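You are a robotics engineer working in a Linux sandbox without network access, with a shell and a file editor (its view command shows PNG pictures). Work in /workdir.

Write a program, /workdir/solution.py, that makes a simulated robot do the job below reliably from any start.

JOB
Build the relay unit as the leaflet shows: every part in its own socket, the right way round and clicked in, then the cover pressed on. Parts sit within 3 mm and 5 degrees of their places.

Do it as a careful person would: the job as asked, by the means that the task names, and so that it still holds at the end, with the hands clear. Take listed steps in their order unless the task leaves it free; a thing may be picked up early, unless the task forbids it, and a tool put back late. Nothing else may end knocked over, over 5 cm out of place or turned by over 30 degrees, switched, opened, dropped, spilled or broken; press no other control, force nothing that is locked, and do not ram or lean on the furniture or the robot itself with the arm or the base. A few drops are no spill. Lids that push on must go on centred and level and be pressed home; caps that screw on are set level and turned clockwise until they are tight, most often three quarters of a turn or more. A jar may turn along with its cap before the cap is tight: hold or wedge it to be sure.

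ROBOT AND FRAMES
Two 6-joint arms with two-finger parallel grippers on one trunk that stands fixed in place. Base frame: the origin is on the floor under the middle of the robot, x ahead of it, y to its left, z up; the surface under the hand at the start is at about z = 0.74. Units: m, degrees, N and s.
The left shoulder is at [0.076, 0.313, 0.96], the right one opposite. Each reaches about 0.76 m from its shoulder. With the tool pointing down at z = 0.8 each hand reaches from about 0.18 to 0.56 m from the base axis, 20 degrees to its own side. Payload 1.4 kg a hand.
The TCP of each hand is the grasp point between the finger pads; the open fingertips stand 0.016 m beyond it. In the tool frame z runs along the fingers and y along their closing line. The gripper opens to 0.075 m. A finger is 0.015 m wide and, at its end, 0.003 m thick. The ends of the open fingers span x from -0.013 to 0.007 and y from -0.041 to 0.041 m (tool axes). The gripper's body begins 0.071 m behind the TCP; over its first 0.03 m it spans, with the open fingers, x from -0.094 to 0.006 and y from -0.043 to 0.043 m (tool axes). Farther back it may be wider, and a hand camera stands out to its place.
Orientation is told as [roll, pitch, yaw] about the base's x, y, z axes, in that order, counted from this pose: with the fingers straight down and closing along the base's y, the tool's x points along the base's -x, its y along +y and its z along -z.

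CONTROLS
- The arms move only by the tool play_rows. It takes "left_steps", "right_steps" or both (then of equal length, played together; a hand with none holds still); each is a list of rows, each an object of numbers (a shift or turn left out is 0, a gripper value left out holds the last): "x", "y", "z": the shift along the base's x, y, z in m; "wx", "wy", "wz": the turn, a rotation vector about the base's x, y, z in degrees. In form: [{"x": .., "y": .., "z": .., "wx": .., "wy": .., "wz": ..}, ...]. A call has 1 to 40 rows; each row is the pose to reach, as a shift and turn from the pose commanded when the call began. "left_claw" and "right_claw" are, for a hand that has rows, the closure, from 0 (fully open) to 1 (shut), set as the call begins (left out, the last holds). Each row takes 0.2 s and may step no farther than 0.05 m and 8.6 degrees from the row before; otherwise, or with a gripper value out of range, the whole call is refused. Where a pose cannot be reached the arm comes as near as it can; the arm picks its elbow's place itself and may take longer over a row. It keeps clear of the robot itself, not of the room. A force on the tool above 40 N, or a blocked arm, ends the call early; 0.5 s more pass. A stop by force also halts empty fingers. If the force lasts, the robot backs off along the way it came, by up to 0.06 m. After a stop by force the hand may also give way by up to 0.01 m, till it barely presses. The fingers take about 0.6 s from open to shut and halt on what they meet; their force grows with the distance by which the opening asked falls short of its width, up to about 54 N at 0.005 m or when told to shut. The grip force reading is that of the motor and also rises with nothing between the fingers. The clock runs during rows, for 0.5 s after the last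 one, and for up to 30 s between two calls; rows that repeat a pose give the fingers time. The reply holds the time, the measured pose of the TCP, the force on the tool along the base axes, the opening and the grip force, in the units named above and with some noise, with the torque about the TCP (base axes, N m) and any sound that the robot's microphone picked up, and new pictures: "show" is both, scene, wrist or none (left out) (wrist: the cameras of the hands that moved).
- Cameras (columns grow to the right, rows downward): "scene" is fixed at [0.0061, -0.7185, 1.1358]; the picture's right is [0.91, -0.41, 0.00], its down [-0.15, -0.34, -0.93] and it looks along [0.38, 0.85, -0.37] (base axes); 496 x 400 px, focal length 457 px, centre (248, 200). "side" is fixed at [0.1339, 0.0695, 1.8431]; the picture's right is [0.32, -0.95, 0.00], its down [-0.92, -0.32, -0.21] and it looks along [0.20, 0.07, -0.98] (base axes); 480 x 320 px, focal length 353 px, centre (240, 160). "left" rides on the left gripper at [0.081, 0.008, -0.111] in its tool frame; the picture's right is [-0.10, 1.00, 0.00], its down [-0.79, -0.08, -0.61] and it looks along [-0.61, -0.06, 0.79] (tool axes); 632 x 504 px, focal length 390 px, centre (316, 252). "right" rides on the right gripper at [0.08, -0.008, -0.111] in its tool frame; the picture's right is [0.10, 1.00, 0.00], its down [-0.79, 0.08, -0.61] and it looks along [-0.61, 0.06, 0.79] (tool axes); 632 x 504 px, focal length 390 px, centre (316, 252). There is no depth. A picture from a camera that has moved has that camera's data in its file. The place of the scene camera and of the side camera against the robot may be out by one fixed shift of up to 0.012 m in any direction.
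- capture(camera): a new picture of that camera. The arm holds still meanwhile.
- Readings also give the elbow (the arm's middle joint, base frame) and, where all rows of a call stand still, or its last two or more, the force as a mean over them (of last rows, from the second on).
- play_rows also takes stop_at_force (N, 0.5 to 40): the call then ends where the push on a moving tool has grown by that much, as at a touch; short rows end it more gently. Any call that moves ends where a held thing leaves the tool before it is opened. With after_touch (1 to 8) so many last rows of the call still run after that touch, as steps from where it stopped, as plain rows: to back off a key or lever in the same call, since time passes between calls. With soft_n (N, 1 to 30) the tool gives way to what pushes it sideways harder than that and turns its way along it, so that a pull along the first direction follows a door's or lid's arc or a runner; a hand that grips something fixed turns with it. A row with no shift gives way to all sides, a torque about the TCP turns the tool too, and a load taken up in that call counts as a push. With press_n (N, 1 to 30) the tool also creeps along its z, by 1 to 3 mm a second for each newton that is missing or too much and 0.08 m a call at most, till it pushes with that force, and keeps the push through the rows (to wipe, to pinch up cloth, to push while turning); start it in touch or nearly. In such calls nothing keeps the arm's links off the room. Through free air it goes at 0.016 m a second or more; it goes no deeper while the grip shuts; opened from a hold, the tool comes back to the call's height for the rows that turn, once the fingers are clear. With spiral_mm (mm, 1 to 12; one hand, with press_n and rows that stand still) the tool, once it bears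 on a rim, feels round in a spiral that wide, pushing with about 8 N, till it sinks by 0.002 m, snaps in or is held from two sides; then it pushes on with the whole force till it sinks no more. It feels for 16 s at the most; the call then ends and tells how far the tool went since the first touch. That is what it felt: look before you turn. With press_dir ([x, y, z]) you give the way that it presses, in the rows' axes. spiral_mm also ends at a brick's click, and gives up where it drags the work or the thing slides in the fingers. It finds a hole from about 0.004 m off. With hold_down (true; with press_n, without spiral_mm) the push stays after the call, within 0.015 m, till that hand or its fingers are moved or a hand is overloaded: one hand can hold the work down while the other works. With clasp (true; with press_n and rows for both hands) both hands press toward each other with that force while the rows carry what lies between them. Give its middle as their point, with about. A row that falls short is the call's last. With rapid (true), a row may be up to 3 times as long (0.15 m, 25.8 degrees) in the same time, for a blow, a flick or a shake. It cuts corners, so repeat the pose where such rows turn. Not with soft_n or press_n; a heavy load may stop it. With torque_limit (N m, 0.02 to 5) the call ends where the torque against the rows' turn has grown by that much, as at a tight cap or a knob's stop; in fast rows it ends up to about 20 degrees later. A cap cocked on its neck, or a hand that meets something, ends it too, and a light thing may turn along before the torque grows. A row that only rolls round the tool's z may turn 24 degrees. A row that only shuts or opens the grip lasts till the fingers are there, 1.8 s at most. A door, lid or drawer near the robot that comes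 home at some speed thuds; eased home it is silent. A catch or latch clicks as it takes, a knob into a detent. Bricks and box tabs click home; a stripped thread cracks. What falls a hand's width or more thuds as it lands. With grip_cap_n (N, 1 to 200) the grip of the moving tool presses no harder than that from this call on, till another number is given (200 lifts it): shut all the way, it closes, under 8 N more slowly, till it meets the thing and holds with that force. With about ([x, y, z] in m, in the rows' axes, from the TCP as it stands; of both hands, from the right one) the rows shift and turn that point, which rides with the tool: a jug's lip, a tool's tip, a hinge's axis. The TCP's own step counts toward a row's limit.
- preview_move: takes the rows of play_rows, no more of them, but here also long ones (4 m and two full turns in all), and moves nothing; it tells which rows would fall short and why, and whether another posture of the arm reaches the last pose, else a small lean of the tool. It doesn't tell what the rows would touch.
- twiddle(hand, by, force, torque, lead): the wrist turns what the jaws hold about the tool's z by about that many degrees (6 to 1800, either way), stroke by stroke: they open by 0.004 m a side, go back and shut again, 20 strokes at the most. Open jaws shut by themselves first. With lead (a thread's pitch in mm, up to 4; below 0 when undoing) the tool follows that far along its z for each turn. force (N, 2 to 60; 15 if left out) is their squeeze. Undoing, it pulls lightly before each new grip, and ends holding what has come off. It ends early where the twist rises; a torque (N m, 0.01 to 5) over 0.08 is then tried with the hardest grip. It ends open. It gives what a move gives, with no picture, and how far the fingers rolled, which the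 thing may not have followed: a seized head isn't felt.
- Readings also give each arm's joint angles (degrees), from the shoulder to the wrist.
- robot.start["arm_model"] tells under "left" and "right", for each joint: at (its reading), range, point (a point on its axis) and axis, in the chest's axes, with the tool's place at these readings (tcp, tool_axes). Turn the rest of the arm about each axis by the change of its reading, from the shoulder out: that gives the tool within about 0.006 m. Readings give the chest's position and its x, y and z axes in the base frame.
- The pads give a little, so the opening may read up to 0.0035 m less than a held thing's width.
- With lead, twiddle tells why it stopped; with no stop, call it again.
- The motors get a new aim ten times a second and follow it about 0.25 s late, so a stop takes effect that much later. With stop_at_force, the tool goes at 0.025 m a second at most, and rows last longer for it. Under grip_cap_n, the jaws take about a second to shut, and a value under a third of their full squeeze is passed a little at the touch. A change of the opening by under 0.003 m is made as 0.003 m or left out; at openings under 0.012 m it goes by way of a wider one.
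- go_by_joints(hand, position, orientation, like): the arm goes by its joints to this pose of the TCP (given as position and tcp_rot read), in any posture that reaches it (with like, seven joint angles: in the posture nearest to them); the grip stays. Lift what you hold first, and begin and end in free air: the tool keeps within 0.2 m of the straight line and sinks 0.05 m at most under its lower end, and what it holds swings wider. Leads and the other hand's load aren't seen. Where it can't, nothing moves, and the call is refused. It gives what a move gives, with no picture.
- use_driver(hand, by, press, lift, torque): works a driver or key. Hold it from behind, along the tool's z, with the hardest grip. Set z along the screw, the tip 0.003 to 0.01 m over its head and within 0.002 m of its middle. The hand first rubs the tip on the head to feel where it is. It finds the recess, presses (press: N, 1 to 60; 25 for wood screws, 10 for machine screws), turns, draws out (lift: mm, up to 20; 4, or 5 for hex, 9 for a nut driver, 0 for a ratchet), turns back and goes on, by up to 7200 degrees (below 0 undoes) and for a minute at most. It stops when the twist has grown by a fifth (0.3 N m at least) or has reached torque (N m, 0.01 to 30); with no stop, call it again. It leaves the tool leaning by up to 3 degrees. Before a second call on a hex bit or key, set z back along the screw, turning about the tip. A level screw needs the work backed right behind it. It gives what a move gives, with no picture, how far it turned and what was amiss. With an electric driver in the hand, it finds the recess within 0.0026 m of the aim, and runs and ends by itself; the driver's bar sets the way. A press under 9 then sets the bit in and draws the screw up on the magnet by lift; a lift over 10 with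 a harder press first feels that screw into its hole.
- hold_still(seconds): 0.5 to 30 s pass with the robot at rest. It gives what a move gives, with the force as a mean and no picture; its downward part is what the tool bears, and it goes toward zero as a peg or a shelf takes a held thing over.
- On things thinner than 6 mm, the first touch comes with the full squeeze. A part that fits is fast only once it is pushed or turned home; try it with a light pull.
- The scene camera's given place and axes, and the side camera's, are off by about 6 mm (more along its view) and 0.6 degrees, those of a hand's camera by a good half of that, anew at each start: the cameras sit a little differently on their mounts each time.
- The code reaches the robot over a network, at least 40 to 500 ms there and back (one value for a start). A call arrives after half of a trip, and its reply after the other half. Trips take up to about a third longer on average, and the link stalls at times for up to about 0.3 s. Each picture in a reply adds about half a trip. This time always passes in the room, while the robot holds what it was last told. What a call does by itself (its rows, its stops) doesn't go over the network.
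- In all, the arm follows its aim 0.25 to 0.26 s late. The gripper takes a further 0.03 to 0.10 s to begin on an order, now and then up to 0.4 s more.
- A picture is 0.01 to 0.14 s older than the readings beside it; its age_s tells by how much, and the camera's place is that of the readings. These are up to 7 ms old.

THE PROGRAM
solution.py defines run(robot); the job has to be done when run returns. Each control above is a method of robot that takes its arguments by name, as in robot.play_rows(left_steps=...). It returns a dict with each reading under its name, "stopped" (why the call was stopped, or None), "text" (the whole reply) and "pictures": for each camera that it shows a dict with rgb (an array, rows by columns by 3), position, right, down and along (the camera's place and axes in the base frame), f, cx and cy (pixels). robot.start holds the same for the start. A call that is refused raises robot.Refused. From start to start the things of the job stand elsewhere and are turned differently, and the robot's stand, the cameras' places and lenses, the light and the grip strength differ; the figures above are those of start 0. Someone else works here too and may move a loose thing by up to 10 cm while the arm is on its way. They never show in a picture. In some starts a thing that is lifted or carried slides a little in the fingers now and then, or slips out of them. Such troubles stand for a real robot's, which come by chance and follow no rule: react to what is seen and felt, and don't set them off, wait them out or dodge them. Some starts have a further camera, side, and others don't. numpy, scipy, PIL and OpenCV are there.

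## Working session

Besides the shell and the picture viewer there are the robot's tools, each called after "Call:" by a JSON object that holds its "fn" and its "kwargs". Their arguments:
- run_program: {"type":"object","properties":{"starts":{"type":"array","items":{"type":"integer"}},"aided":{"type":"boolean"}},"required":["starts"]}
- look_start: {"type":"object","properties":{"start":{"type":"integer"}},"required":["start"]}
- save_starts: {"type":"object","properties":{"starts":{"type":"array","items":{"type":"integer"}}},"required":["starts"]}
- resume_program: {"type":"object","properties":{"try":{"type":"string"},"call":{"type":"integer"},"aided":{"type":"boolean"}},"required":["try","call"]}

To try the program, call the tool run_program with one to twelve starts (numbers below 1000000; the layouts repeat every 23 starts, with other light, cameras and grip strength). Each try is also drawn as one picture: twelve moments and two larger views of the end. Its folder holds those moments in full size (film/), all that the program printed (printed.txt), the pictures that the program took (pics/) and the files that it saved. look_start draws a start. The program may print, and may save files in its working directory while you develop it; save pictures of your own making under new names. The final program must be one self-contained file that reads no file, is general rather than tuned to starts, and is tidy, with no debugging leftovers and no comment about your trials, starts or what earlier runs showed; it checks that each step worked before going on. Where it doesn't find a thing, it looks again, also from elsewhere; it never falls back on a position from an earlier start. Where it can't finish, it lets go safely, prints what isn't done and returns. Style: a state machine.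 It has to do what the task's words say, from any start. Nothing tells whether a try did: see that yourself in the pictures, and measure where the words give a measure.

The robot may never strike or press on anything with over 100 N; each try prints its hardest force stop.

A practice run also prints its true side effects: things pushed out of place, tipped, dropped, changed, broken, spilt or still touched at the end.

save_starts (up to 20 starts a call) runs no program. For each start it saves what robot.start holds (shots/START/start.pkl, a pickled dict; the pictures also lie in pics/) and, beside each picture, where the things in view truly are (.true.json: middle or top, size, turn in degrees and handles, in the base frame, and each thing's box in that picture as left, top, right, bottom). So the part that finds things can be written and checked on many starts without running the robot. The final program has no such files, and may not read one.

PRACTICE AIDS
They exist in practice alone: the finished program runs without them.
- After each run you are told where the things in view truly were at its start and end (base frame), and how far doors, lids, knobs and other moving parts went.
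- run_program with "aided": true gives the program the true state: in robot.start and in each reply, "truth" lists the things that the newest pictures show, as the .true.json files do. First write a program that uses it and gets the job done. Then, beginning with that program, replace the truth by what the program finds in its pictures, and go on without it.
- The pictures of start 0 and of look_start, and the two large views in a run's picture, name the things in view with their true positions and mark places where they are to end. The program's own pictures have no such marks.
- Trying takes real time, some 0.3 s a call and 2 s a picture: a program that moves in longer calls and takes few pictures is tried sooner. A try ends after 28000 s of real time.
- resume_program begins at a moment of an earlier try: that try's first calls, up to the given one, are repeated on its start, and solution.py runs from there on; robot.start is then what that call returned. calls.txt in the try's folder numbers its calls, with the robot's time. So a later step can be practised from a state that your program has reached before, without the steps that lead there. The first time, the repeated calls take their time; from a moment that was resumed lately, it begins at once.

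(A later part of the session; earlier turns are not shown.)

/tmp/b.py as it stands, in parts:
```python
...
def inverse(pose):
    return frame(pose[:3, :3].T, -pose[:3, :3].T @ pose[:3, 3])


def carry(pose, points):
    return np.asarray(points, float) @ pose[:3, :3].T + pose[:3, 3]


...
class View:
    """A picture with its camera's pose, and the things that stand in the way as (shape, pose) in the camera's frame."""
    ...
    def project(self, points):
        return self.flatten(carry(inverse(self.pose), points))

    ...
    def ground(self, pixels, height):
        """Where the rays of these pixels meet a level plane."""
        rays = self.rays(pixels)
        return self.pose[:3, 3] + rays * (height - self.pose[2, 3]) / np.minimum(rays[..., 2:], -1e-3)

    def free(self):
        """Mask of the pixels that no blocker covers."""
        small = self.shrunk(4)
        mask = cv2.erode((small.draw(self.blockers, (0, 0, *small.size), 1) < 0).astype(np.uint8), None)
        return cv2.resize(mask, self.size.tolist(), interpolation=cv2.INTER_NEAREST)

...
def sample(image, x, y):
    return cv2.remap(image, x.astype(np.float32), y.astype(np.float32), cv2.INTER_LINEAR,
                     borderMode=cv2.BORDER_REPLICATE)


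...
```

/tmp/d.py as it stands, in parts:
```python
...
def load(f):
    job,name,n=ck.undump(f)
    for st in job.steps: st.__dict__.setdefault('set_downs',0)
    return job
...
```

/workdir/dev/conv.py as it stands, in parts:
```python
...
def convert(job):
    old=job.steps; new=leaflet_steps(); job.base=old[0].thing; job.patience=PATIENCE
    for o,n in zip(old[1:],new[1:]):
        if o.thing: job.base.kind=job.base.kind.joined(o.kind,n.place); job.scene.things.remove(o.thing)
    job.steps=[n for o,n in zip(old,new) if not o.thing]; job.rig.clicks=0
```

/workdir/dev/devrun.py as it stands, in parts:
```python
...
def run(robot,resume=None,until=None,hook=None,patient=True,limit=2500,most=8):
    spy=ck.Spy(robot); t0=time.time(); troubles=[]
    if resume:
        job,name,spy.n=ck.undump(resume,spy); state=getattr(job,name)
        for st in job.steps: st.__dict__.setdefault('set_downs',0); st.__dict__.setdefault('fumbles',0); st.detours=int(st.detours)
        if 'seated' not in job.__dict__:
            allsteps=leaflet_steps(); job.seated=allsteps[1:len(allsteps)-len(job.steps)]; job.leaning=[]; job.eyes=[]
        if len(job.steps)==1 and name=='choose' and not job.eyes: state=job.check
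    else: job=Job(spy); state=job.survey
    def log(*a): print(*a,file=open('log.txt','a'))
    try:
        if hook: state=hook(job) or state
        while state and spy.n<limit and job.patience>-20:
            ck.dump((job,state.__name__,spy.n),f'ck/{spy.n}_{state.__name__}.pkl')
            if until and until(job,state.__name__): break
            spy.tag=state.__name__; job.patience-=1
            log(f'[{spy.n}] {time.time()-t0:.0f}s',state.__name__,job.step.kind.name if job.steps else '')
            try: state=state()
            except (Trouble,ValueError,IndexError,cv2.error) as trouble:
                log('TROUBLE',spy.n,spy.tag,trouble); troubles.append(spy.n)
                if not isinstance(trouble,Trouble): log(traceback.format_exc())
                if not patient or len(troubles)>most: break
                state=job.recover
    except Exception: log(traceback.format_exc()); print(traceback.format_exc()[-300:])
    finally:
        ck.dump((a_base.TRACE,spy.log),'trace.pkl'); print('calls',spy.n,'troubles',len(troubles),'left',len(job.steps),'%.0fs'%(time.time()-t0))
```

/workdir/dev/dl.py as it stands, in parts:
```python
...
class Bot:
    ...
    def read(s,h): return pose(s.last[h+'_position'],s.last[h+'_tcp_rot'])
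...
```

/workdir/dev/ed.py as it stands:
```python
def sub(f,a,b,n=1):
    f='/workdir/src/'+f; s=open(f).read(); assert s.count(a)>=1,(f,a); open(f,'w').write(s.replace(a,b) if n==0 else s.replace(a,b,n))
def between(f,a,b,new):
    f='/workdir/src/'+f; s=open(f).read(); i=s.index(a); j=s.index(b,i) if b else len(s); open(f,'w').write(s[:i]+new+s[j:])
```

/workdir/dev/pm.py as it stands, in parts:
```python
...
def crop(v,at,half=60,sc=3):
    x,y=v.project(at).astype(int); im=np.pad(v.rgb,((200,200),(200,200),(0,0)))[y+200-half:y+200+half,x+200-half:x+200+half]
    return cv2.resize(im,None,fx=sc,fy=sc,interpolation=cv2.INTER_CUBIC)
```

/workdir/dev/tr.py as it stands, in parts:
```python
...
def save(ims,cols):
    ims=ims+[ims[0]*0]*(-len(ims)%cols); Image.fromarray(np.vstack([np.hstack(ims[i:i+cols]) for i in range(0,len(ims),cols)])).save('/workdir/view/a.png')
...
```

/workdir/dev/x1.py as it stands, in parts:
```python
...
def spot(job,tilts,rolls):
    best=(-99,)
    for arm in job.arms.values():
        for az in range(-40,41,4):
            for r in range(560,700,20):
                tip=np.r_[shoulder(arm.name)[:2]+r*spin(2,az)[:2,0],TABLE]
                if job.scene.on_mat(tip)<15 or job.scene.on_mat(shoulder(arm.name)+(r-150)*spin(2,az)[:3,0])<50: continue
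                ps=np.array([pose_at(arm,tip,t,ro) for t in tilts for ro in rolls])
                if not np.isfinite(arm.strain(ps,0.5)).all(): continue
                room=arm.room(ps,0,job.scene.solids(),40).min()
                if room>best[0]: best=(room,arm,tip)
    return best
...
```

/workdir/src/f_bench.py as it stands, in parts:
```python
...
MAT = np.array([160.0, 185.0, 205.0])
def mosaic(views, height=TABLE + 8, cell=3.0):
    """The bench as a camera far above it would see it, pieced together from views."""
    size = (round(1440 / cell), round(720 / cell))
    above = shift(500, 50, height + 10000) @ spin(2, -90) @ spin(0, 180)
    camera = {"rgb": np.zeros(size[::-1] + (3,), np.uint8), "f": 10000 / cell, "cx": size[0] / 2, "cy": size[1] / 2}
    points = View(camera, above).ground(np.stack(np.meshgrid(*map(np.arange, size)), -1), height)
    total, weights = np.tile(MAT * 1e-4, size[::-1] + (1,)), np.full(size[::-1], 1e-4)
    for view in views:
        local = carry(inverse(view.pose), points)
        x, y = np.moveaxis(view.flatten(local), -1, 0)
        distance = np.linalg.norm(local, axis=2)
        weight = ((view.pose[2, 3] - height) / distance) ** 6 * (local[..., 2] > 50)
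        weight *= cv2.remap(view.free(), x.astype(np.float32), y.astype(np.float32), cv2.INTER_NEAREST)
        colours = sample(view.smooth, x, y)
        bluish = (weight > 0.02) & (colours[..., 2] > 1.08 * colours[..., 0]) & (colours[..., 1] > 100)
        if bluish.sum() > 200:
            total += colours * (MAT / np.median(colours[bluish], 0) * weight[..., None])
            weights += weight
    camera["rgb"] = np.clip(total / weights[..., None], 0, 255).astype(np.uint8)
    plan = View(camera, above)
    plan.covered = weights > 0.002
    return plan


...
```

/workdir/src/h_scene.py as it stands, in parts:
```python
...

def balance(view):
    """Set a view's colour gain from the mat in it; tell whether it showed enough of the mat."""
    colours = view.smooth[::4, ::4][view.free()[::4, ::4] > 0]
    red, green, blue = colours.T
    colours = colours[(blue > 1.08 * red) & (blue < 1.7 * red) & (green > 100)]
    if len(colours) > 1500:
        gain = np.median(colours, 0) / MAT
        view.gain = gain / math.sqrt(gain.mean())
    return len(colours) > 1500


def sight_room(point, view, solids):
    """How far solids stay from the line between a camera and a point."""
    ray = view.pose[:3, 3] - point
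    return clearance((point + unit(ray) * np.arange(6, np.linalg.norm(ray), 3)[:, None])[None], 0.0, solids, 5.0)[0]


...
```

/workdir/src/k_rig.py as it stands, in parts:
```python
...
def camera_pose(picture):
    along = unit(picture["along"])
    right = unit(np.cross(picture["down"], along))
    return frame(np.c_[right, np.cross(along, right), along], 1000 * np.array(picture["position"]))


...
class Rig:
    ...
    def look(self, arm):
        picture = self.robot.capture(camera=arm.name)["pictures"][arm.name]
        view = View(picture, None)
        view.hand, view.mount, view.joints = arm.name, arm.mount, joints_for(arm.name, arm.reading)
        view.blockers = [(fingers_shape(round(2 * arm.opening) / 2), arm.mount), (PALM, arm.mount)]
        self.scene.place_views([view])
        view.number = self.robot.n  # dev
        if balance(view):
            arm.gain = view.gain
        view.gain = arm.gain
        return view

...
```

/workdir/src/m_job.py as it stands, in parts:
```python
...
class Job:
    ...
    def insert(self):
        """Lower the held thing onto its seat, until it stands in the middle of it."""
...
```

View /workdir/view/a.png

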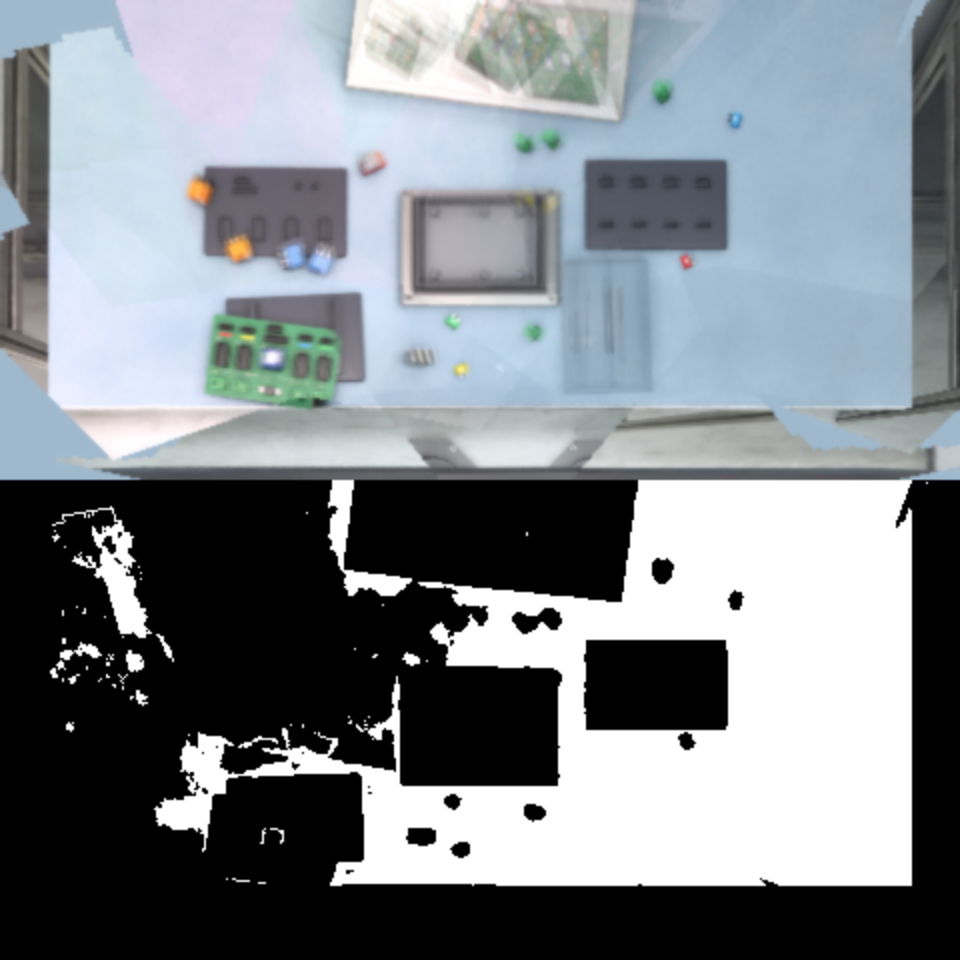

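```bash
cd /workdir; grep -n "gain\|MAT\b" src/*.py | cut -c1-170; cat > /tmp/a.py <<'E'
import glob,numpy as np,cv2,re,os
seen={}
for d in sorted(glob.glob('runs/*_start*')):
    s=int(d.split('start')[1])
    if s in seen: continue
    r={}
    for h in ('left','right'):
        f=sorted(glob.glob(d+f'/pics/0[0-3]*_{h}.png'))[1:7]
        if len(f)<6: break
        px=np.vstack([cv2.blur(cv2.imread(x),(3,3))[:300:4,::4,::-1].reshape(-1,3) for x in f]).astype(float)
        px=px[px[:,1]>80]
        u,v=np.log(px[:,2]/(px[:,0]+1e-3)),np.log(px[:,1]**2/(px[:,0]*px[:,2]+1e-3))
        H,a,b=np.histogram2d(u,v,[np.arange(-.3,.8,.01),np.arange(-.3,.4,.01)])
        H=cv2.GaussianBlur(H,(0,0),2); i,j=np.unravel_index(H.argmax(),H.shape)
        m=(abs(u-a[i])<.05)&(abs(v-b[j])<.05)
        r[h]=(np.exp(a[i]),b[j],m.mean(),*np.median(px[m],0))
    if len(r)==2: seen[s]=r
A=np.array([(s,*r[h]) for s,r in seen.items() for h in r])
np.set_printoptions(precision=2,suppress=True,linewidth=150)
print(len(A)); A=A[np.argsort(A[:,1])]; print(A[:10]); print(A[-6:]); print(A.min(0),A.max(0),A.mean(0),A.std(0),sep='\n')
E
python /tmp/a.py; sed -n 1,75p src/d_fit.py
```

```text
src/d_fit.py:17:        self.gain = np.ones(3)
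src/d_fit.py:30:        small.pose, small.blockers, small.gain = self.pose, self.blockers, self.gain
src/d_fit.py:137:        palette = self.paints * self.view.gain * (0.66 + 0.34 * np.clip(rise, -0.3, 1))[:, None]
src/f_bench.py:5:MAT = np.array([160.0, 185.0, 205.0])
src/f_bench.py:14:    total, weights = np.tile(MAT * 1e-4, size[::-1] + (1,)), np.full(size[::-1], 1e-4)
src/f_bench.py:24:            total += colours * (MAT / np.median(colours[bluish], 0) * weight[..., None])
src/f_bench.py:44:        template = tone(sketch.drawn[..., :3] + (1 - sketch.drawn[..., 3:] / 255) * MAT.astype(np.float32))
src/g_parts.py:62:        self.rgb = view.smooth[low[1]:high[1], low[0]:high[0]] / view.gain.astype(np.float32)
src/g_parts.py:74:                samples = np.array([MAT if paint < 0 else list(PAINT.values())[paint]], np.float32)
src/h_scene.py:57:    """Set a view's colour gain from the mat in it; tell whether it showed enough of the mat."""
src/h_scene.py:62:        gain = np.median(colours, 0) / MAT
src/h_scene.py:63:        view.gain = gain / math.sqrt(gain.mean())
src/h_scene.py:184:        level, a, b = grey_and_tint(MAT)
src/h_scene.py:257:        rgb, names = small.smooth / small.gain, list(PAINT)
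src/i_reach.py:94:        self.opening, self.shut, self.force, self.gain = OPEN, False, np.zeros(3), np.ones(3)
src/k_rig.py:78:            arm.gain = view.gain
src/k_rig.py:79:        view.gain = arm.gain
src/m_job.py:431:        """Grip a part that leans in its socket, which sets it upright, and press it in again."""
216
[[  1.     0.97   0.02   0.33 219.   217.   212.  ]
 [242.     1.04   0.01   0.65 176.   180.   182.  ]
 [313.     1.04   0.03   0.56 169.   176.   177.  ]
 [243.     1.05   0.03   0.55 171.   178.   180.  ]
 [251.     1.05   0.16   0.61 157.   176.   167.  ]
 [245.     1.07   0.02   0.46 181.   189.   195.  ]
 [253.     1.07   0.02   0.52 158.   166.   171.  ]
 [247.     1.07   0.01   0.7  159.   166.   172.  ]
 [249.     1.08   0.05   0.66 177.   190.   193.  ]
 [  2.     1.08   0.04   0.67 167.   179.   182.  ]]
[[239.     1.36   0.06   0.56 139.   168.   190.  ]
 [223.     1.39   0.08   0.67 140.   174.   197.  ]
 [318.     1.39   0.1    0.59 128.   160.   179.  ]
 [227.     1.4    0.11   0.53 136.   170.   191.  ]
 [116.     1.45   0.05   0.67 135.   167.   196.  ]
 [264.     1.45   0.08   0.62 130.   163.   189.  ]]
[  0.     0.97  -0.03   0.33 119.   126.   138.  ]
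[323.     1.45   0.18   0.78 219.   226.   246.  ]
[222.89   1.2    0.05   0.6  155.06 175.22 187.04]
[96.59  0.08  0.03  0.08 16.18 15.64 16.91]
from c_models import *

# ----------------------------------------------------------------------------- pictures and pose fitting


class View:
    """A picture with its camera's pose, and the things that stand in the way as (shape, pose) in the camera's frame."""

    def __init__(self, picture, pose):
        self.rgb = picture["rgb"]
        self.smooth = cv2.GaussianBlur(self.rgb.astype(np.float32), (0, 0), 0.6)
        self.focal = picture["f"]
        self.centre = np.array([picture["cx"], picture["cy"]]) - 0.5
        self.size = np.array(self.rgb.shape[1::-1])
        self.pose = pose
        self.blockers = []
        self.gain = np.ones(3)
        self.smaller = {}

    def shrunk(self, times):
        """The same view with so many times fewer rows and columns."""
        if times == 1:
            return self
        if times not in self.smaller:
            width, height = self.size // times
            rgb = cv2.resize(self.rgb[:height * times, :width * times], (width, height), interpolation=cv2.INTER_AREA)
            cx, cy = (self.centre + 0.5) / times
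            self.smaller[times] = View({"rgb": rgb, "f": self.focal / times, "cx": cx, "cy": cy}, None)
        small = self.smaller[times]
        small.pose, small.blockers, small.gain = self.pose, self.blockers, self.gain
        return small

    def flatten(self, local):
        return local[..., :2] / np.maximum(local[..., 2:], 1.0) * self.focal + self.centre

    def project(self, points):
        return self.flatten(carry(inverse(self.pose), points))

    def rays(self, pixels):
        flat = (np.asarray(pixels, float) - self.centre) / self.focal
        return np.concatenate([flat, np.ones(flat.shape[:-1] + (1,))], -1) @ self.pose[:3, :3].T

    def ground(self, pixels, height):
        """Where the rays of these pixels meet a level plane."""
        rays = self.rays(pixels)
        return self.pose[:3, 3] + rays * (height - self.pose[2, 3]) / np.minimum(rays[..., 2:], -1e-3)

    def free(self):
        """Mask of the pixels that no blocker covers."""
        small = self.shrunk(4)
        mask = cv2.erode((small.draw(self.blockers, (0, 0, *small.size), 1) < 0).astype(np.uint8), None)
        return cv2.resize(mask, self.size.tolist(), interpolation=cv2.INTER_NEAREST)

    def window(self, shape, local, margin):
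        """Left, top, right and bottom of the part of the picture round a shape, or None."""
        points = carry(local, shape.points)
        pixels = self.flatten(points[points[:, 2] > 20])
        if len(pixels) == 0:
            return None
        low = np.maximum(np.floor(pixels.min(0) - margin), 0).astype(int)
        high = np.minimum(np.ceil(pixels.max(0) + margin), self.size).astype(int)
        return (*low, *high) if (high - low > 8).all() else None

    def draw(self, things, window, fine):
        """Number of the nearest face at each of fine x fine points a pixel (-1: none), for (shape, pose) pairs."""
        left, top, right, bottom = window
        width, height = (right - left) * fine, (bottom - top) * fine
        faces, nearness = np.full((height, width), -1, np.int16), np.zeros((height, width), np.float32)
        columns, rows = np.arange(width, dtype=np.float32), np.arange(height, dtype=np.float32)
        middle, focal = (self.centre - (left, top) + 0.5) * fine - 0.5, self.focal * fine
        first = 0
        for shape, local in things:
            corners, normals = carry(local, shape.corners), shape.normals @ local[:3, :3].T
            offsets = (corners[:, 0] * normals).sum(1)
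            flat = corners[..., :2] / np.maximum(corners[..., 2:], 1.0) * focal + middle
```

```bash
cd /workdir; cat > /tmp/e.py <<'E'
from ed import sub
s=open('/workdir/src/h_scene.py').read()
a=s.index('def balance(view):'); b=s.index('def sight_room')
s=s[:a]+'''class Balance:
    """A camera's colour gain, known from the mat, whose tint is the commonest on the bench."""

    BINS = (np.arange(-0.2, 0.7, 0.01), np.arange(-0.2, 0.35, 0.01))

    def __init__(self):
        self.counts, self.gain = 0.0, np.ones(3)

    def gain_of(self, view):
        """A view's gain; the last one if it shows too little of the mat."""
        rows, columns = 4 * np.argwhere(view.free()[::4, ::4] * (view.smooth[::4, ::4, 1] > 90)).T
        x, y, _ = view.ground(np.c_[columns, rows], TABLE).T
        colours = view.smooth[rows, columns]
        tints = np.log(colours + 1) @ np.array([(-1, -1), (0, 2), (1, -1)])
        self.counts += np.histogram2d(*tints[(np.abs(x - 470) < 190) & (np.abs(y) < 520)].T, self.BINS)[0]
        peak = np.unravel_index(cv2.GaussianBlur(self.counts, (0, 0), 2).argmax(), self.counts.shape)
        mat = colours[np.abs(tints - [bins[i] for bins, i in zip(self.BINS, peak)]).max(1) < 0.07]
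        if len(mat) > 1500:
            gain = np.median(mat, 0) / MAT
            self.gain = gain / math.sqrt(gain.mean())
        return self.gain


'''+s[b:]
open('/workdir/src/h_scene.py','w').write(s)
sub('k_rig.py','''        if balance(view):
            arm.gain = view.gain
        view.gain = arm.gain
''','''        view.gain = arm.balance.gain_of(view)
''')
sub('i_reach.py','self.opening, self.shut, self.force, self.gain = OPEN, False, np.zeros(3), np.ones(3)','self.opening, self.shut, self.force, self.balance = OPEN, False, np.zeros(3), Balance()')
sub('f_bench.py','''        colours = sample(view.smooth, x, y)
        bluish = (weight > 0.02) & (colours[..., 2] > 1.08 * colours[..., 0]) & (colours[..., 1] > 100)''','''        colours = sample(view.smooth, x, y) / view.gain
        bluish = (weight > 0.02) & (colours[..., 2] > 1.16 * colours[..., 0]) & (colours[..., 1] > 100)''')
sub('../dev/devrun.py','''        if 'seated' not in job.__dict__:''','''        for arm in job.arms.values():
            if 'balance' not in arm.__dict__: arm.balance=Balance(); arm.balance.gain=arm.gain
        if 'seated' not in job.__dict__:''')
E
cd dev; PYTHONPATH=. python /tmp/e.py; cd ..; cat > /tmp/a.py <<'E'
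import sys; sys.path.insert(0,'/workdir/dev')
from devrun import *
import glob,json
seen=set(); out=[]
for d in sorted(glob.glob('runs/*_start*'))[::-1]:
    s=int(d.split('start')[1])
    if s in seen or s<200: continue
    for h in ('left','right'):
        f=sorted(glob.glob(d+f'/pics/0[0-3]*_{h}.png'))[1:8]
        if len(f)<7: break
        seen.add(s); b=Balance(); g=[]
        for x in f:
            p=json.load(open(x[:-4]+'.json')); p['rgb']=cv2.imread(x)[...,::-1].copy()
            if not out and not g: print(p.keys())
            v=View(p,camera_pose(p)); v.free=lambda: np.r_[np.ones((300,632),np.uint8),np.zeros((204,632),np.uint8)]
            g.append(b.gain_of(v))
        g=np.array(g); r=g[:,2]/g[:,0]*205/160
        out.append((s,h[0],r.min(),r.max(),g.mean(1).min(),g.mean(1).max()))
out.sort(key=lambda o:o[2]-o[3])
for o in out[:10]: print(o[:2],np.round(o[2:],3).tolist())
print(len(out))
E
python /tmp/a.py
```

```text
dict_keys(['position', 'right', 'down', 'along', 'f', 'cx', 'cy', 'age_s', 'rgb'])
(238, 'l') [1.259, 1.329, 0.9, 0.978]
(254, 'l') [1.223, 1.291, 0.958, 1.024]
(277, 'r') [1.299, 1.361, 0.915, 1.022]
(323, 'l') [1.288, 1.344, 0.877, 0.997]
(238, 'r') [1.294, 1.348, 0.865, 0.936]
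(277, 'l') [1.199, 1.252, 0.999, 1.063]
(230, 'l') [1.215, 1.268, 0.961, 1.005]
(219, 'l') [1.217, 1.269, 0.932, 1.016]
(209, 'l') [1.14, 1.191, 0.916, 0.984]
(318, 'r') [1.336, 1.387, 0.901, 0.994]
150
```

View /workdir/runs/066_start321/film.png

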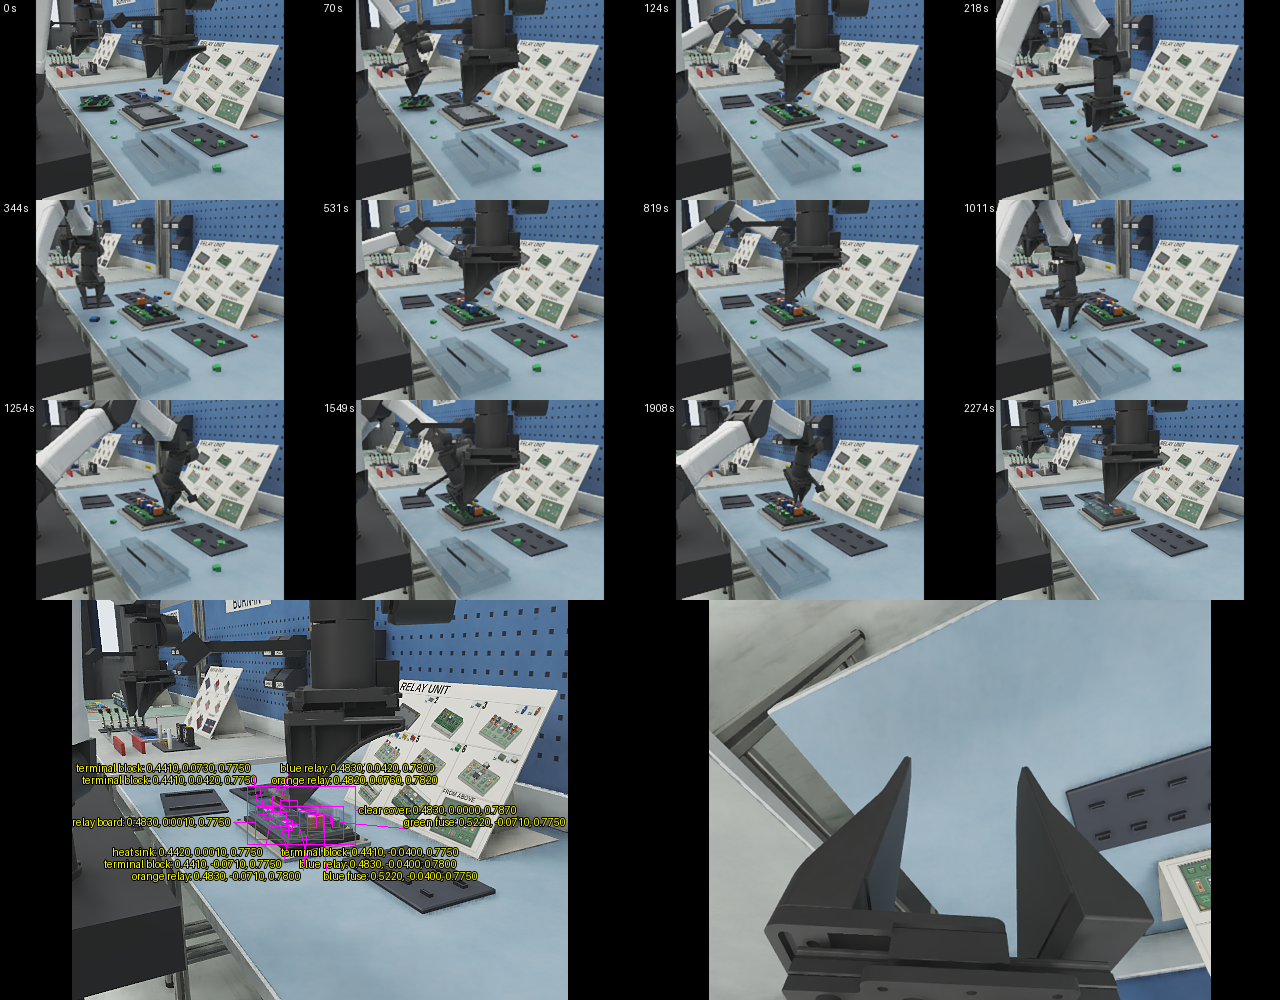

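```bash
cd /workdir; tail -130 runs/066_start321/calls.txt | awk '{printf "%s:%s%s ", $1, substr($4,1,1), ($5? "["$5" "$6" "$7" "$8"]":"")}'; echo; ls runs/066_start321/pics | grep png | sort -n | tail -70 | tr '\n' ' '
```

```text
1073:p 1074:c 1075:p 1076:p 1077:p 1078:p 1079:p 1080:p 1081:p 1082:p 1083:p 1084:c 1085:p 1086:p 1087:c 1088:p 1089:c 1090:p 1091:c 1092:p 1093:p 1094:p 1095:p 1096:p 1097:p 1098:p 1099:p 1100:c 1101:p 1102:p 1103:c 1104:p 1105:c 1106:p 1107:c 1108:p 1109:c 1110:p 1111:p 1112:p 1113:p 1114:p 1115:p 1116:p 1117:p 1118:c 1119:p 1120:p 1121:c 1122:p 1123:c 1124:p 1125:c 1126:p 1127:p 1128:p 1129:p 1130:p 1131:p 1132:p 1133:p 1134:p 1135:c 1136:p 1137:c 1138:p 1139:c 1140:p 1141:p 1142:c 1143:p 1144:c 1145:p 1146:p 1147:p 1148:c 1149:p 1150:c 1151:p 1152:c 1153:p 1154:c 1155:p 1156:c 1157:p 1158:c 1159:c 1160:p 1161:p 1162:c 1163:p 1164:p 1165:p 1166:p 1167:p 1168:c 1169:p 1170:p 1171:c 1172:p 1173:c 1174:p 1175:c 1176:p 1177:c 1178:p 1179:c 1180:p 1181:p 1182:p 1183:p 1184:c 1185:p 1186:c 1187:p 1188:c 1189:p 1190:c 1191:p 1192:c 1193:p 1194:c 1195:p 1196:p 1197:p 1198:p 1199:p 1200:p 1201:p 1202:p 
1059_left.png 1060_right.png 1062_left.png 1063_right.png 1068_right.png 1070_right.png 1072_right.png 1074_right.png 1077_right.png 1079_right.png 1081_right.png 1083_right.png 1085_right.png 1087_right.png 1094_left.png 1097_right.png 1099_right.png 1102_right.png 1104_right.png 1106_right.png 1108_right.png 1110_right.png 1117_right.png 1119_right.png 1120_right.png 1121_right.png 1123_right.png 1130_right.png 1133_right.png 1135_right.png 1137_right.png 1139_right.png 1149_right.png 1152_right.png 1154_right.png 1156_right.png 1165_right.png 1168_right.png 1170_right.png 1172_right.png 1174_right.png 1183_right.png 1186_right.png 1188_right.png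 1191_right.png 1201_right.png 1203_right.png 1205_right.png 1208_right.png 1210_right.png 1214_right.png 1216_right.png 1218_right.png 1220_right.png 1222_right.png 1224_right.png 1225_right.png 1228_right.png 1234_right.png 1237_right.png 1239_right.png 1241_right.png 1243_right.png 1246_right.png 1251_right.png 1253_right.png 1255_right.png 1257_right.png 1259_right.png 1261_right.png 
```

```bash
cd /workdir; cat > dev/mos.py <<'E'
import sys,glob
from PIL import Image,ImageDraw
run=sys.argv[1]; ns=[a for a in sys.argv[2:] if '=' not in a]; o=dict(a.split('=') for a in sys.argv[2:] if '=' in a)
c=int(o.get('c',4)); z=float(o.get('z',0.7))
ims=[Image.open(glob.glob(f'runs/{run}/pics/{int(n):03d}_*.png')[0]).convert('RGB') for n in ns]
W,H=int(632*z),int(400*z)
out=Image.new('RGB',(c*W,(len(ims)+c-1)//c*H))
for i,(m,n) in enumerate(zip(ims,ns)):
    m=m.crop((0,0,632,400)).resize((W,H),Image.LANCZOS); ImageDraw.Draw(m).text((3,3),n,fill='red'); out.paste(m,(i%c*W,i//c*H))
out.save('view/a.png')
E
python dev/mos.py 066_start321 1087 1094 1097 1099 1102 1104 1108 1110 1117 1119 1120 1121 1123 1130 1133 1139 1149 1156 1165 1174
```

```text
(no output)
```

View /workdir/view/a.png

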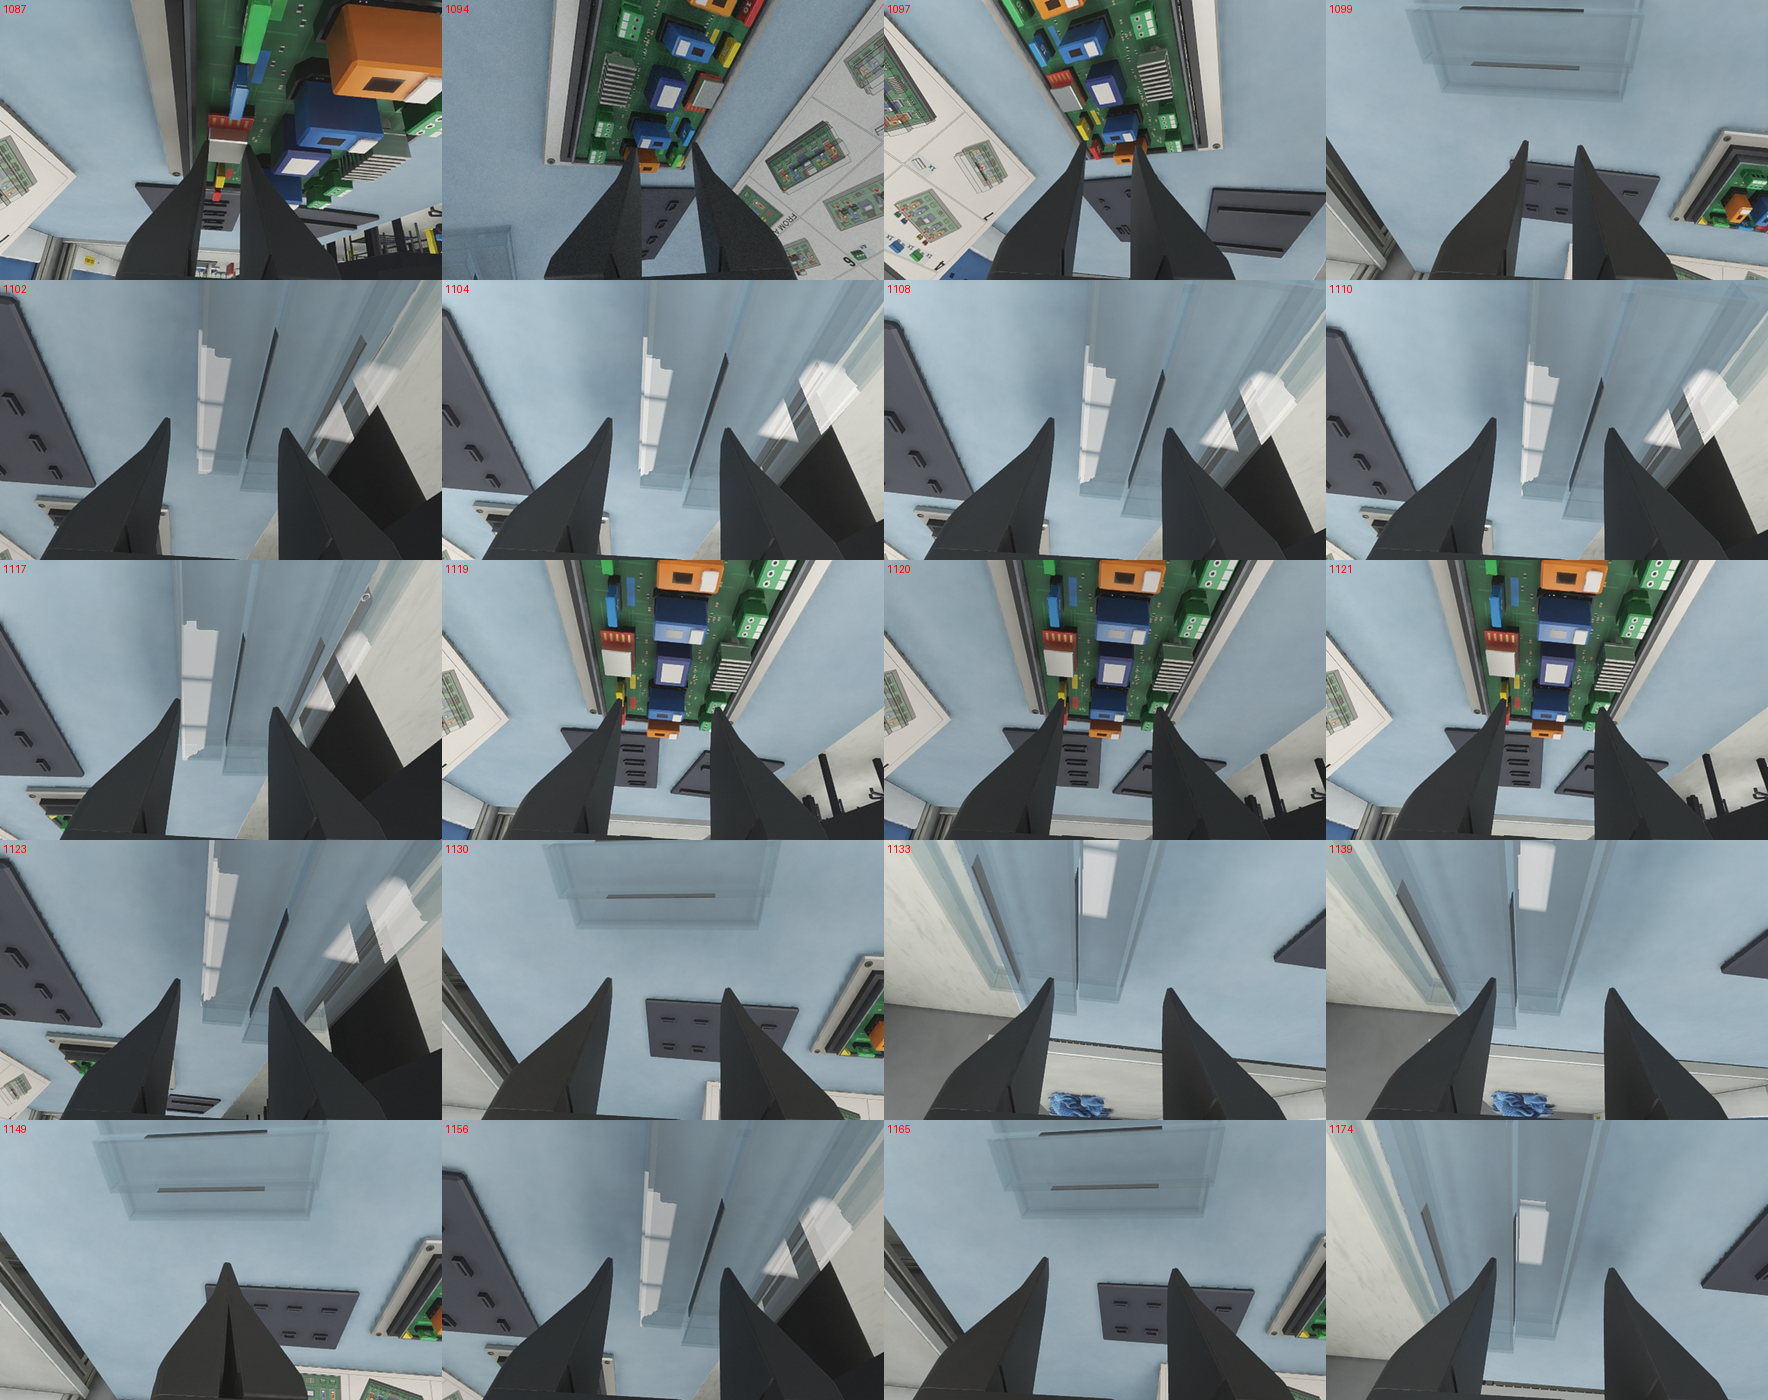

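```bash
cd /workdir; sed -n 100,278p src/d_fit.py; grep -n -A22 "^def cover\|^COVER" src/c_models.py | head -60; grep -n -A32 "def viewpoints" src/i_reach.py
```

```text
def sample(image, x, y):
    return cv2.remap(image, x.astype(np.float32), y.astype(np.float32), cv2.INTER_LINEAR,
                     borderMode=cv2.BORDER_REPLICATE)


class Sketch:
    """A shape drawn into a view, and how well the picture's edges match its edges at each small offset."""

    HALF = 4
    TAPER = np.exp(-0.5 * (np.arange(-HALF, HALF + 1) / 3.0) ** 2).astype(np.float32)
    NOISE = 150.0
    FLOOR = 0.04

    def __init__(self, view, shape, pose, reach, learn, extras=()):
        self.view, self.shape, self.count = view, shape, 0
        back = inverse(view.pose)
        self.local = back @ pose
        self.window = view.window(shape, self.local, reach + 6)
        if self.window is None:
            return
        left, top, right, bottom = self.window
        self.fine = 3 if (right - left) * (bottom - top) < 30000 else 2 if reach < 5 else 1
        self.things = [(shape, self.local)] + [(other, back @ place) for other, place in extras] + view.blockers
        self.faces = view.draw(self.things, self.window, self.fine)
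        self.real = view.smooth[top:bottom, left:right]
        self.colour_in(learn)
        self.find_edges(reach)
        if self.count:
            self.match(reach)

    def colour_in(self, learn):
        """Colour each group of faces: by its paint or, with learn, as the picture shows it."""
        firsts = np.cumsum([0] + [len(shape.group_paint) for shape, _ in self.things])
        total, self.own = firsts[-1], firsts[1]
        self.group = np.concatenate([shape.group + first for (shape, _), first in zip(self.things, firsts)] + [[total]])
        self.paints = np.array([PAINT[paint] for shape, _ in self.things for paint in shape.group_paint], float)
        rise = np.concatenate([shape.group_normal @ (self.view.pose @ local)[2, :3] for shape, local in self.things])
        palette = self.paints * self.view.gain * (0.66 + 0.34 * np.clip(rise, -0.3, 1))[:, None]
        self.labels = labels = self.group[self.faces[self.fine // 2::self.fine, self.fine // 2::self.fine]].astype(np.int16)
        self.pure = cv2.erode(labels, None) == cv2.dilate(labels, None)
        if learn:
            weights, flat = np.where(self.pure, 1.0, 0.05).ravel(), labels.ravel()
            sums = np.stack([np.bincount(flat, weights * self.real[..., c].ravel(), total + 1) for c in range(3)], 1)
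            palette = (sums[:-1] + 0.1 * palette) / (np.bincount(flat, weights, total + 1)[:-1, None] + 0.1)
        self.palette = palette
        table = np.zeros((total + 1, 4), np.uint8)
        table[:-1] = np.c_[np.clip(palette, 0, 255), np.full(total, 255)]
        drawn = table[self.group].view(np.uint32)[:, 0][self.faces].view(np.uint8).reshape(*self.faces.shape, 4)
        drawn = cv2.resize(drawn, self.real.shape[1::-1], interpolation=cv2.INTER_AREA)
        self.drawn = cv2.GaussianBlur(drawn.astype(np.float32), (0, 0), 0.8)

    def find_edges(self, reach):
        """Pick points along the shape's visible edges."""
        shape, view = self.shape, self.view
        start, end = carry(self.local, shape.edge_from), carry(self.local, shape.edge_to)
        facing = ((shape.normals[shape.edge_face] @ self.local[:3, :3].T) * start).sum(1) < 0
        along = view.flatten(end) - view.flatten(start)
        lengths = np.linalg.norm(along, axis=1) * (facing & (start[:, 2] > 10) & (end[:, 2] > 10))
        self.spacing = float(np.clip(lengths.sum() / 2500, 2.5, 9))
        counts = np.clip((lengths / self.spacing).astype(int), lengths > 3, 150)
        edge = np.repeat(np.arange(len(counts)), counts)
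        index = np.arange(len(edge)) - np.repeat(np.cumsum(counts) - counts, counts)
        share = ((index + 1) / (counts[edge] + 1))[:, None]
        pixels = view.flatten(start[edge] + share * (end - start)[edge])
        normals = unit(along[edge])[:, ::-1] * (-1, 1)
        keep = ((pixels > 4) & (pixels < view.size - 5)).all(1)

        def face_at(offset):
            x, y = ((pixels + offset * normals - self.window[:2] + 0.5) * self.fine).astype(int).T
            return self.faces[np.clip(y, 0, self.faces.shape[0] - 1), np.clip(x, 0, self.faces.shape[1] - 1)]

        gap = 0.15 + 0.7 / self.fine
        inner, outer = face_at(-gap), face_at(gap)
        keep &= (inner == shape.edge_face[edge]) & (self.group[inner] != self.group[outer])
        blocker = len(self.group) - 1 - sum(len(other.corners) for other, _ in view.blockers)
        keep &= face_at(-2.5) < blocker
        kept = np.nonzero(keep)[0]
        twins = shape.edge_name[edge] * 400 + np.where(
            (shape.edge_to - shape.edge_from)[edge] @ (1, 0.37, 0.11) > 0, index, counts[edge] - 1 - index)
        kept = kept[np.unique(twins[kept], return_index=True)[1]]
        self.edge, self.share, self.count = edge[kept], share[kept], len(kept)
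        self.pixels, self.normals = pixels[kept], normals[kept]
        self.points = shape.edge_from[self.edge] + self.share * (shape.edge_to - shape.edge_from)[self.edge]

    def match(self, reach):
        """Compare the drawn and the real colour steps across each edge point, at offsets of half a pixel."""
        half, wide = self.HALF, int(2 * reach)
        self.offsets = np.arange(-wide, wide + 1) * 0.5

        def across(image, origin, steps, lateral):
            spots = (self.pixels - origin + lateral * self.normals[:, ::-1] * (1, -1))[:, None]
            spots = spots + self.normals[:, None] * (np.arange(-steps, steps + 1) * 0.5)[:, None]
            return sample(image, spots[..., 0], spots[..., 1])

        real = sum(across(self.view.smooth, 0, wide + half + 1, side) for side in (-0.7, 0.7)) / 2
        drawn = across(self.drawn, self.window[:2], half + 1, 0)
        open_ends = 255.1 - drawn[:, [0, -1], 3]
        lean = (open_ends[:, 1] / open_ends.sum(1))[:, None, None]
        ground = (1 - lean) * real[:, :2 * wide + 1] + lean * real[:, -2 * wide - 1:]
        real_step, drawn_step = real[:, 2:] - real[:, :-2], drawn[:, 2:] - drawn[:, :-2]
        colour, cover = drawn_step[..., :3], drawn_step[..., 3] / 255
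        windows = sliding_window_view(real_step, 2 * half + 1, axis=1)
        common = np.einsum("ndct,ntc->nd", windows, colour * self.TAPER[:, None])
        common -= (np.einsum("ndct,nt->ndc", windows, cover * self.TAPER) * ground).sum(2)
        real_power = sliding_window_view((real_step ** 2).sum(2), 2 * half + 1, axis=1) @ self.TAPER
        drawn_power = ((colour ** 2).sum(2) @ self.TAPER)[:, None] + (cover ** 2 @ self.TAPER)[:, None] * (ground ** 2).sum(2)
        drawn_power -= 2 * np.einsum("ndc,nc->nd", ground, np.einsum("ntc,nt->nc", colour, cover * self.TAPER))
        drawn_power = np.maximum(drawn_power, 0)
        balance = (4 * real_power * drawn_power / ((real_power + drawn_power) ** 2 + 1)) ** 0.15
        agreement = balance * common / np.sqrt((real_power + self.NOISE) * (drawn_power + self.NOISE))
        self.likeness = np.exp(6 * (agreement - 1))
        self.strength = drawn_power[:, wide] / (drawn_power[:, wide] + 4 * self.NOISE)

    def slopes(self, pose):
        """Offsets of the edge points at another pose, and their derivatives by a step of that pose."""
        local = inverse(self.view.pose) @ pose
        points = carry(local, self.points)
        offsets = ((self.view.flatten(points) - self.pixels) * self.normals).sum(1)
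        pull = np.c_[self.normals, -(self.normals * points[:, :2]).sum(1) / points[:, 2]]
        pull = (pull * self.view.focal / points[:, 2:]) @ local[:3, :3]
        return offsets, np.c_[pull, np.cross(self.points, pull)]

    def pulls(self, offsets, spread):
        """For each edge point: how far off the matching edge lies, and how surely there is one."""
        gaps = self.offsets - offsets[:, None]
        near = np.exp(-0.5 * (gaps / spread) ** 2)
        weights = self.likeness * near
        mass = weights.sum(1) + 1e-12
        return (weights * gaps).sum(1) / mass, mass / (mass + self.FLOOR * 5 * spread)


class Fit:
    """A fitted pose; info is its information matrix, quality the share of the expected edges that was found."""

    def __init__(self, pose, info, quality, sketches):
        self.pose, self.info, self.quality, self.sketches = pose, info, quality, sketches
        self.count = sum(sketch.count for sketch in sketches)


def best_fit(fits, enough):
    """The first fit that is good enough, else the best."""
    best = None
    for fit in fits:
        if best is None or fit.quality > best.quality + 0.03:
            best = fit
        if best.quality > enough:
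            break
    return best


def fit_pose(shape, pose, views, reaches=(6, 3, 2), prior=None, trust=None, extras=(), blind=1):
    """Pose at which the shape's edges lie on the views' edges.

    Each reach is one pass that looks so many pixels across the edges; the first blind passes use the paints' own
    colours. prior is the pose expected beforehand, trust its information matrix.
    """
    prior = pose if prior is None else prior
    trust = stiffness(30, 20) if trust is None else trust
    info, quality, sketches = np.zeros((6, 6)), 0.0, []
    for number, reach in enumerate(reaches):
        times = math.ceil(reach / 6)
        reach /= times
        sketches = [Sketch(view.shrunk(times), shape, pose, reach, number >= blind, extras) for view in views]
        sketches = [sketch for sketch in sketches if sketch.count >= 8]
        if not sketches:
            return Fit(pose, np.zeros((6, 6)), 0.0, [])
        for spread in np.geomspace(reach * 0.6, max(0.6, reach * 0.15), 9):
            info, push, found, wanted = np.zeros((6, 6)), np.zeros(6), 0.0, 1e-9
            for sketch in sketches:
                offsets, slopes = sketch.slopes(pose)
                gaps, sure = sketch.pulls(offsets, spread)
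                weights = sure ** 2 / (0.3 + spread ** 2)
                info += (slopes.T * weights) @ slopes
                push += slopes.T @ (weights * gaps) * (1 + 0.25 / spread ** 2)
                found += sure @ sketch.strength
                wanted += sketch.strength.sum()
            pose = nudge(pose, np.linalg.solve(info + trust, push + trust @ step_to(pose, prior)))
            quality = found / wanted
    return Fit(pose, info, quality, sketches)
90:def cover_shape():
91-    """The two dark grip strips, which are all that shows clearly of the cover; the origin is under its middle."""
92-    shape = Shape()
93-    shape.prism(rect(100, 0.5, 0, -22.6), 35.8, 44.3, "frame")
94-    shape.prism(rect(100, 0.5, 0, 22.6), 35.8, 44.3, "finger")
95-    return shape.done(shaded=False)
96-
97-
98-# A small part has its origin under the middle of its plug, and the board's axes when it is in its socket.
99-def relay_shape(colour):
100-    shape = Shape()
101-    shape.prism(rect(12.45, 28.6, cut=3.6), 0, 8.4, "black")
102-    shape.block(13.1, 29.25, 7.35, 30.65, 1.0, colour)
103-    shape.prism(rect(8.8, 6.9, 0, -9.1), 30.65, 32, "white")
104-    shape.patch(rect(4.85, 8.9, 0, 3), 30.65, "black")
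105-    for side, y in itertools.product((-1, 1), (-9.0, 1.0, 8.0)):
106-        shape.patch(rect(6.35, 3.4, -side * 3.6, y), 6.23, "metal", spin(1, 90 * side))
107-    return shape.done()
108-
109-
110-def fuse_shape(colour):
111-    shape = Shape()
112-    shape.prism(rect(18.0, 4.5), 6.55, 17.5, colour)
--
233:COVER = Kind("cover", cover_shape(), [box(198, 128, 0, 28), box(191, 45.6, 28, 46)], [(1, box(100, 45.6, 30, 46))],
234-             depth=6.0, catch=2.6, symmetric=True)
235-SMALL_KINDS = [*RELAYS.values(), *FUSES.values(), BLOCK, SINK, RADIO]
236-
237-
238-def leaflet_kind():
239-    foot, top = rect(424, 200, 0, 100), rect(424, 47, 0, 176.5)
240-    shape = Shape()
241-    shape.loft([(foot, 0), (top, 272)], "paper")
242-    return Kind("leaflet", shape.done(), [taper(grow(foot, 9), 0, grow(top, 9), 280)])
243-
244-
245-LEAFLET = leaflet_kind()
203:    def viewpoints(self, point, distance, solids, earlier):
204-        """Tool poses from which the camera sees a point beyond the fingers, and their costs.
205-
206-        Views from the earlier camera places cost more.
207-        """
208-        x, y, _ = point - shoulder(self.name)
209-        grid = np.array(list(itertools.product(range(-60, 61, 20), range(-30, 41, 10), range(-90, 91, 30), (1, 1.25, 1.6))))
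210-        turns = spins(2, grid[:, 0]) @ spins(1, 180 - grid[:, 1]) @ spins(2, grid[:, 0] + grid[:, 2])
211-        turns = spin(2, math.degrees(math.atan2(y, x))) @ turns
212-        camera = inverse(self.mount)
213-        ray = camera[:3, :3] @ unit((0, -0.31, 1))
214-        sight = turns[:, :3, :3] @ ray
215-        eyes = point - sight * distance * grid[:, 3:]
216-        poses = moved(turns, eyes - turns[:, :3, :3] @ camera[:3, 3])
217-        costs = self.strain(poses) + 5 * (grid[:, 3] - 1) + 12 * (sight[:, 2] + 0.88) ** 2 + (grid[:, 2] / 150) ** 2
218-        for eye in earlier:
219-            costs += 5 * np.exp(-(np.linalg.norm(sight - unit(point - eye), axis=1) / 0.45) ** 2)
220-        good = np.nonzero(np.isfinite(costs))[0]
221-        lines = point - sight[good, None] * np.linspace(12, 150, 30)[:, None]
222-        blocked = clearance(lines, 0.0, [solid for solid in solids if solid.distance(point[None])[0] > 3], 8.0) < 2
223-        return poses[good], costs[good] + 4 * blocked + tight(self.room(poses[good], self.opening, solids, 30), 14)
224-
225-
226-def limb_room(arm, poses, other, other_poses):
227-    """How far the limbs of two arms stay from each other and from the other gripper."""
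228-    own, theirs = limb_points(arm.name, arm.joints(poses)), limb_points(other.name, other.joints(other_poses))
229-    gaps = np.linalg.norm(own[:, :, None] - theirs[:, None], axis=3) - LIMB_RADII - LIMB_RADII[:, None]
230-    gaps[:, -2:, -2:] = np.inf
231-    return gaps.min((1, 2)) - 15
```

```bash
cd /workdir; cat > /tmp/a.py <<'E'
import sys; sys.path.insert(0,'/workdir/dev')
from devrun import *
import glob,json
def load(run,n):
    x=glob.glob(f'runs/{run}/pics/{n:03d}_*.png')[0]
    p=json.load(open(x[:-4]+'.json')); p['rgb']=cv2.imread(x)[...,::-1].copy()
    return View(p,camera_pose(p))
run='066_start321'
# crops round the first orange relay's seat
fs=sorted(int(f.split('/')[-1].split('_')[0]) for f in glob.glob(f'runs/{run}/pics/*.png'))
tiles=[]
for n in fs:
    if n<130: continue
    v=load(run,n); P=np.array([483,73,785.]); l=carry(inverse(v.pose),P); x,y=v.project(P)
    if l[2]>60 and l[2]<330 and 30<x<600 and 20<y<260:
        r=int(390*42/l[2]); M=np.array([[75/r,0,75-x*75/r],[0,75/r,75-y*75/r]])
        t=cv2.warpAffine(v.rgb,M,(150,150),flags=cv2.INTER_CUBIC); cv2.putText(t,str(n),(2,12),0,0.45,(255,0,0),1); tiles.append((n,t))
print(len(tiles))
keep=[];last=-99
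for n,t in tiles:
    if n-last>9: keep.append(t); last=n
keep=keep[:60]; keep+= [np.zeros_like(keep[0])]*(-len(keep)%10)
cv2.imwrite('view/a.png',np.vstack([np.hstack(keep[i:i+10]) for i in range(0,len(keep),10)])[...,::-1])
E
python /tmp/a.py
```

```text
121
```

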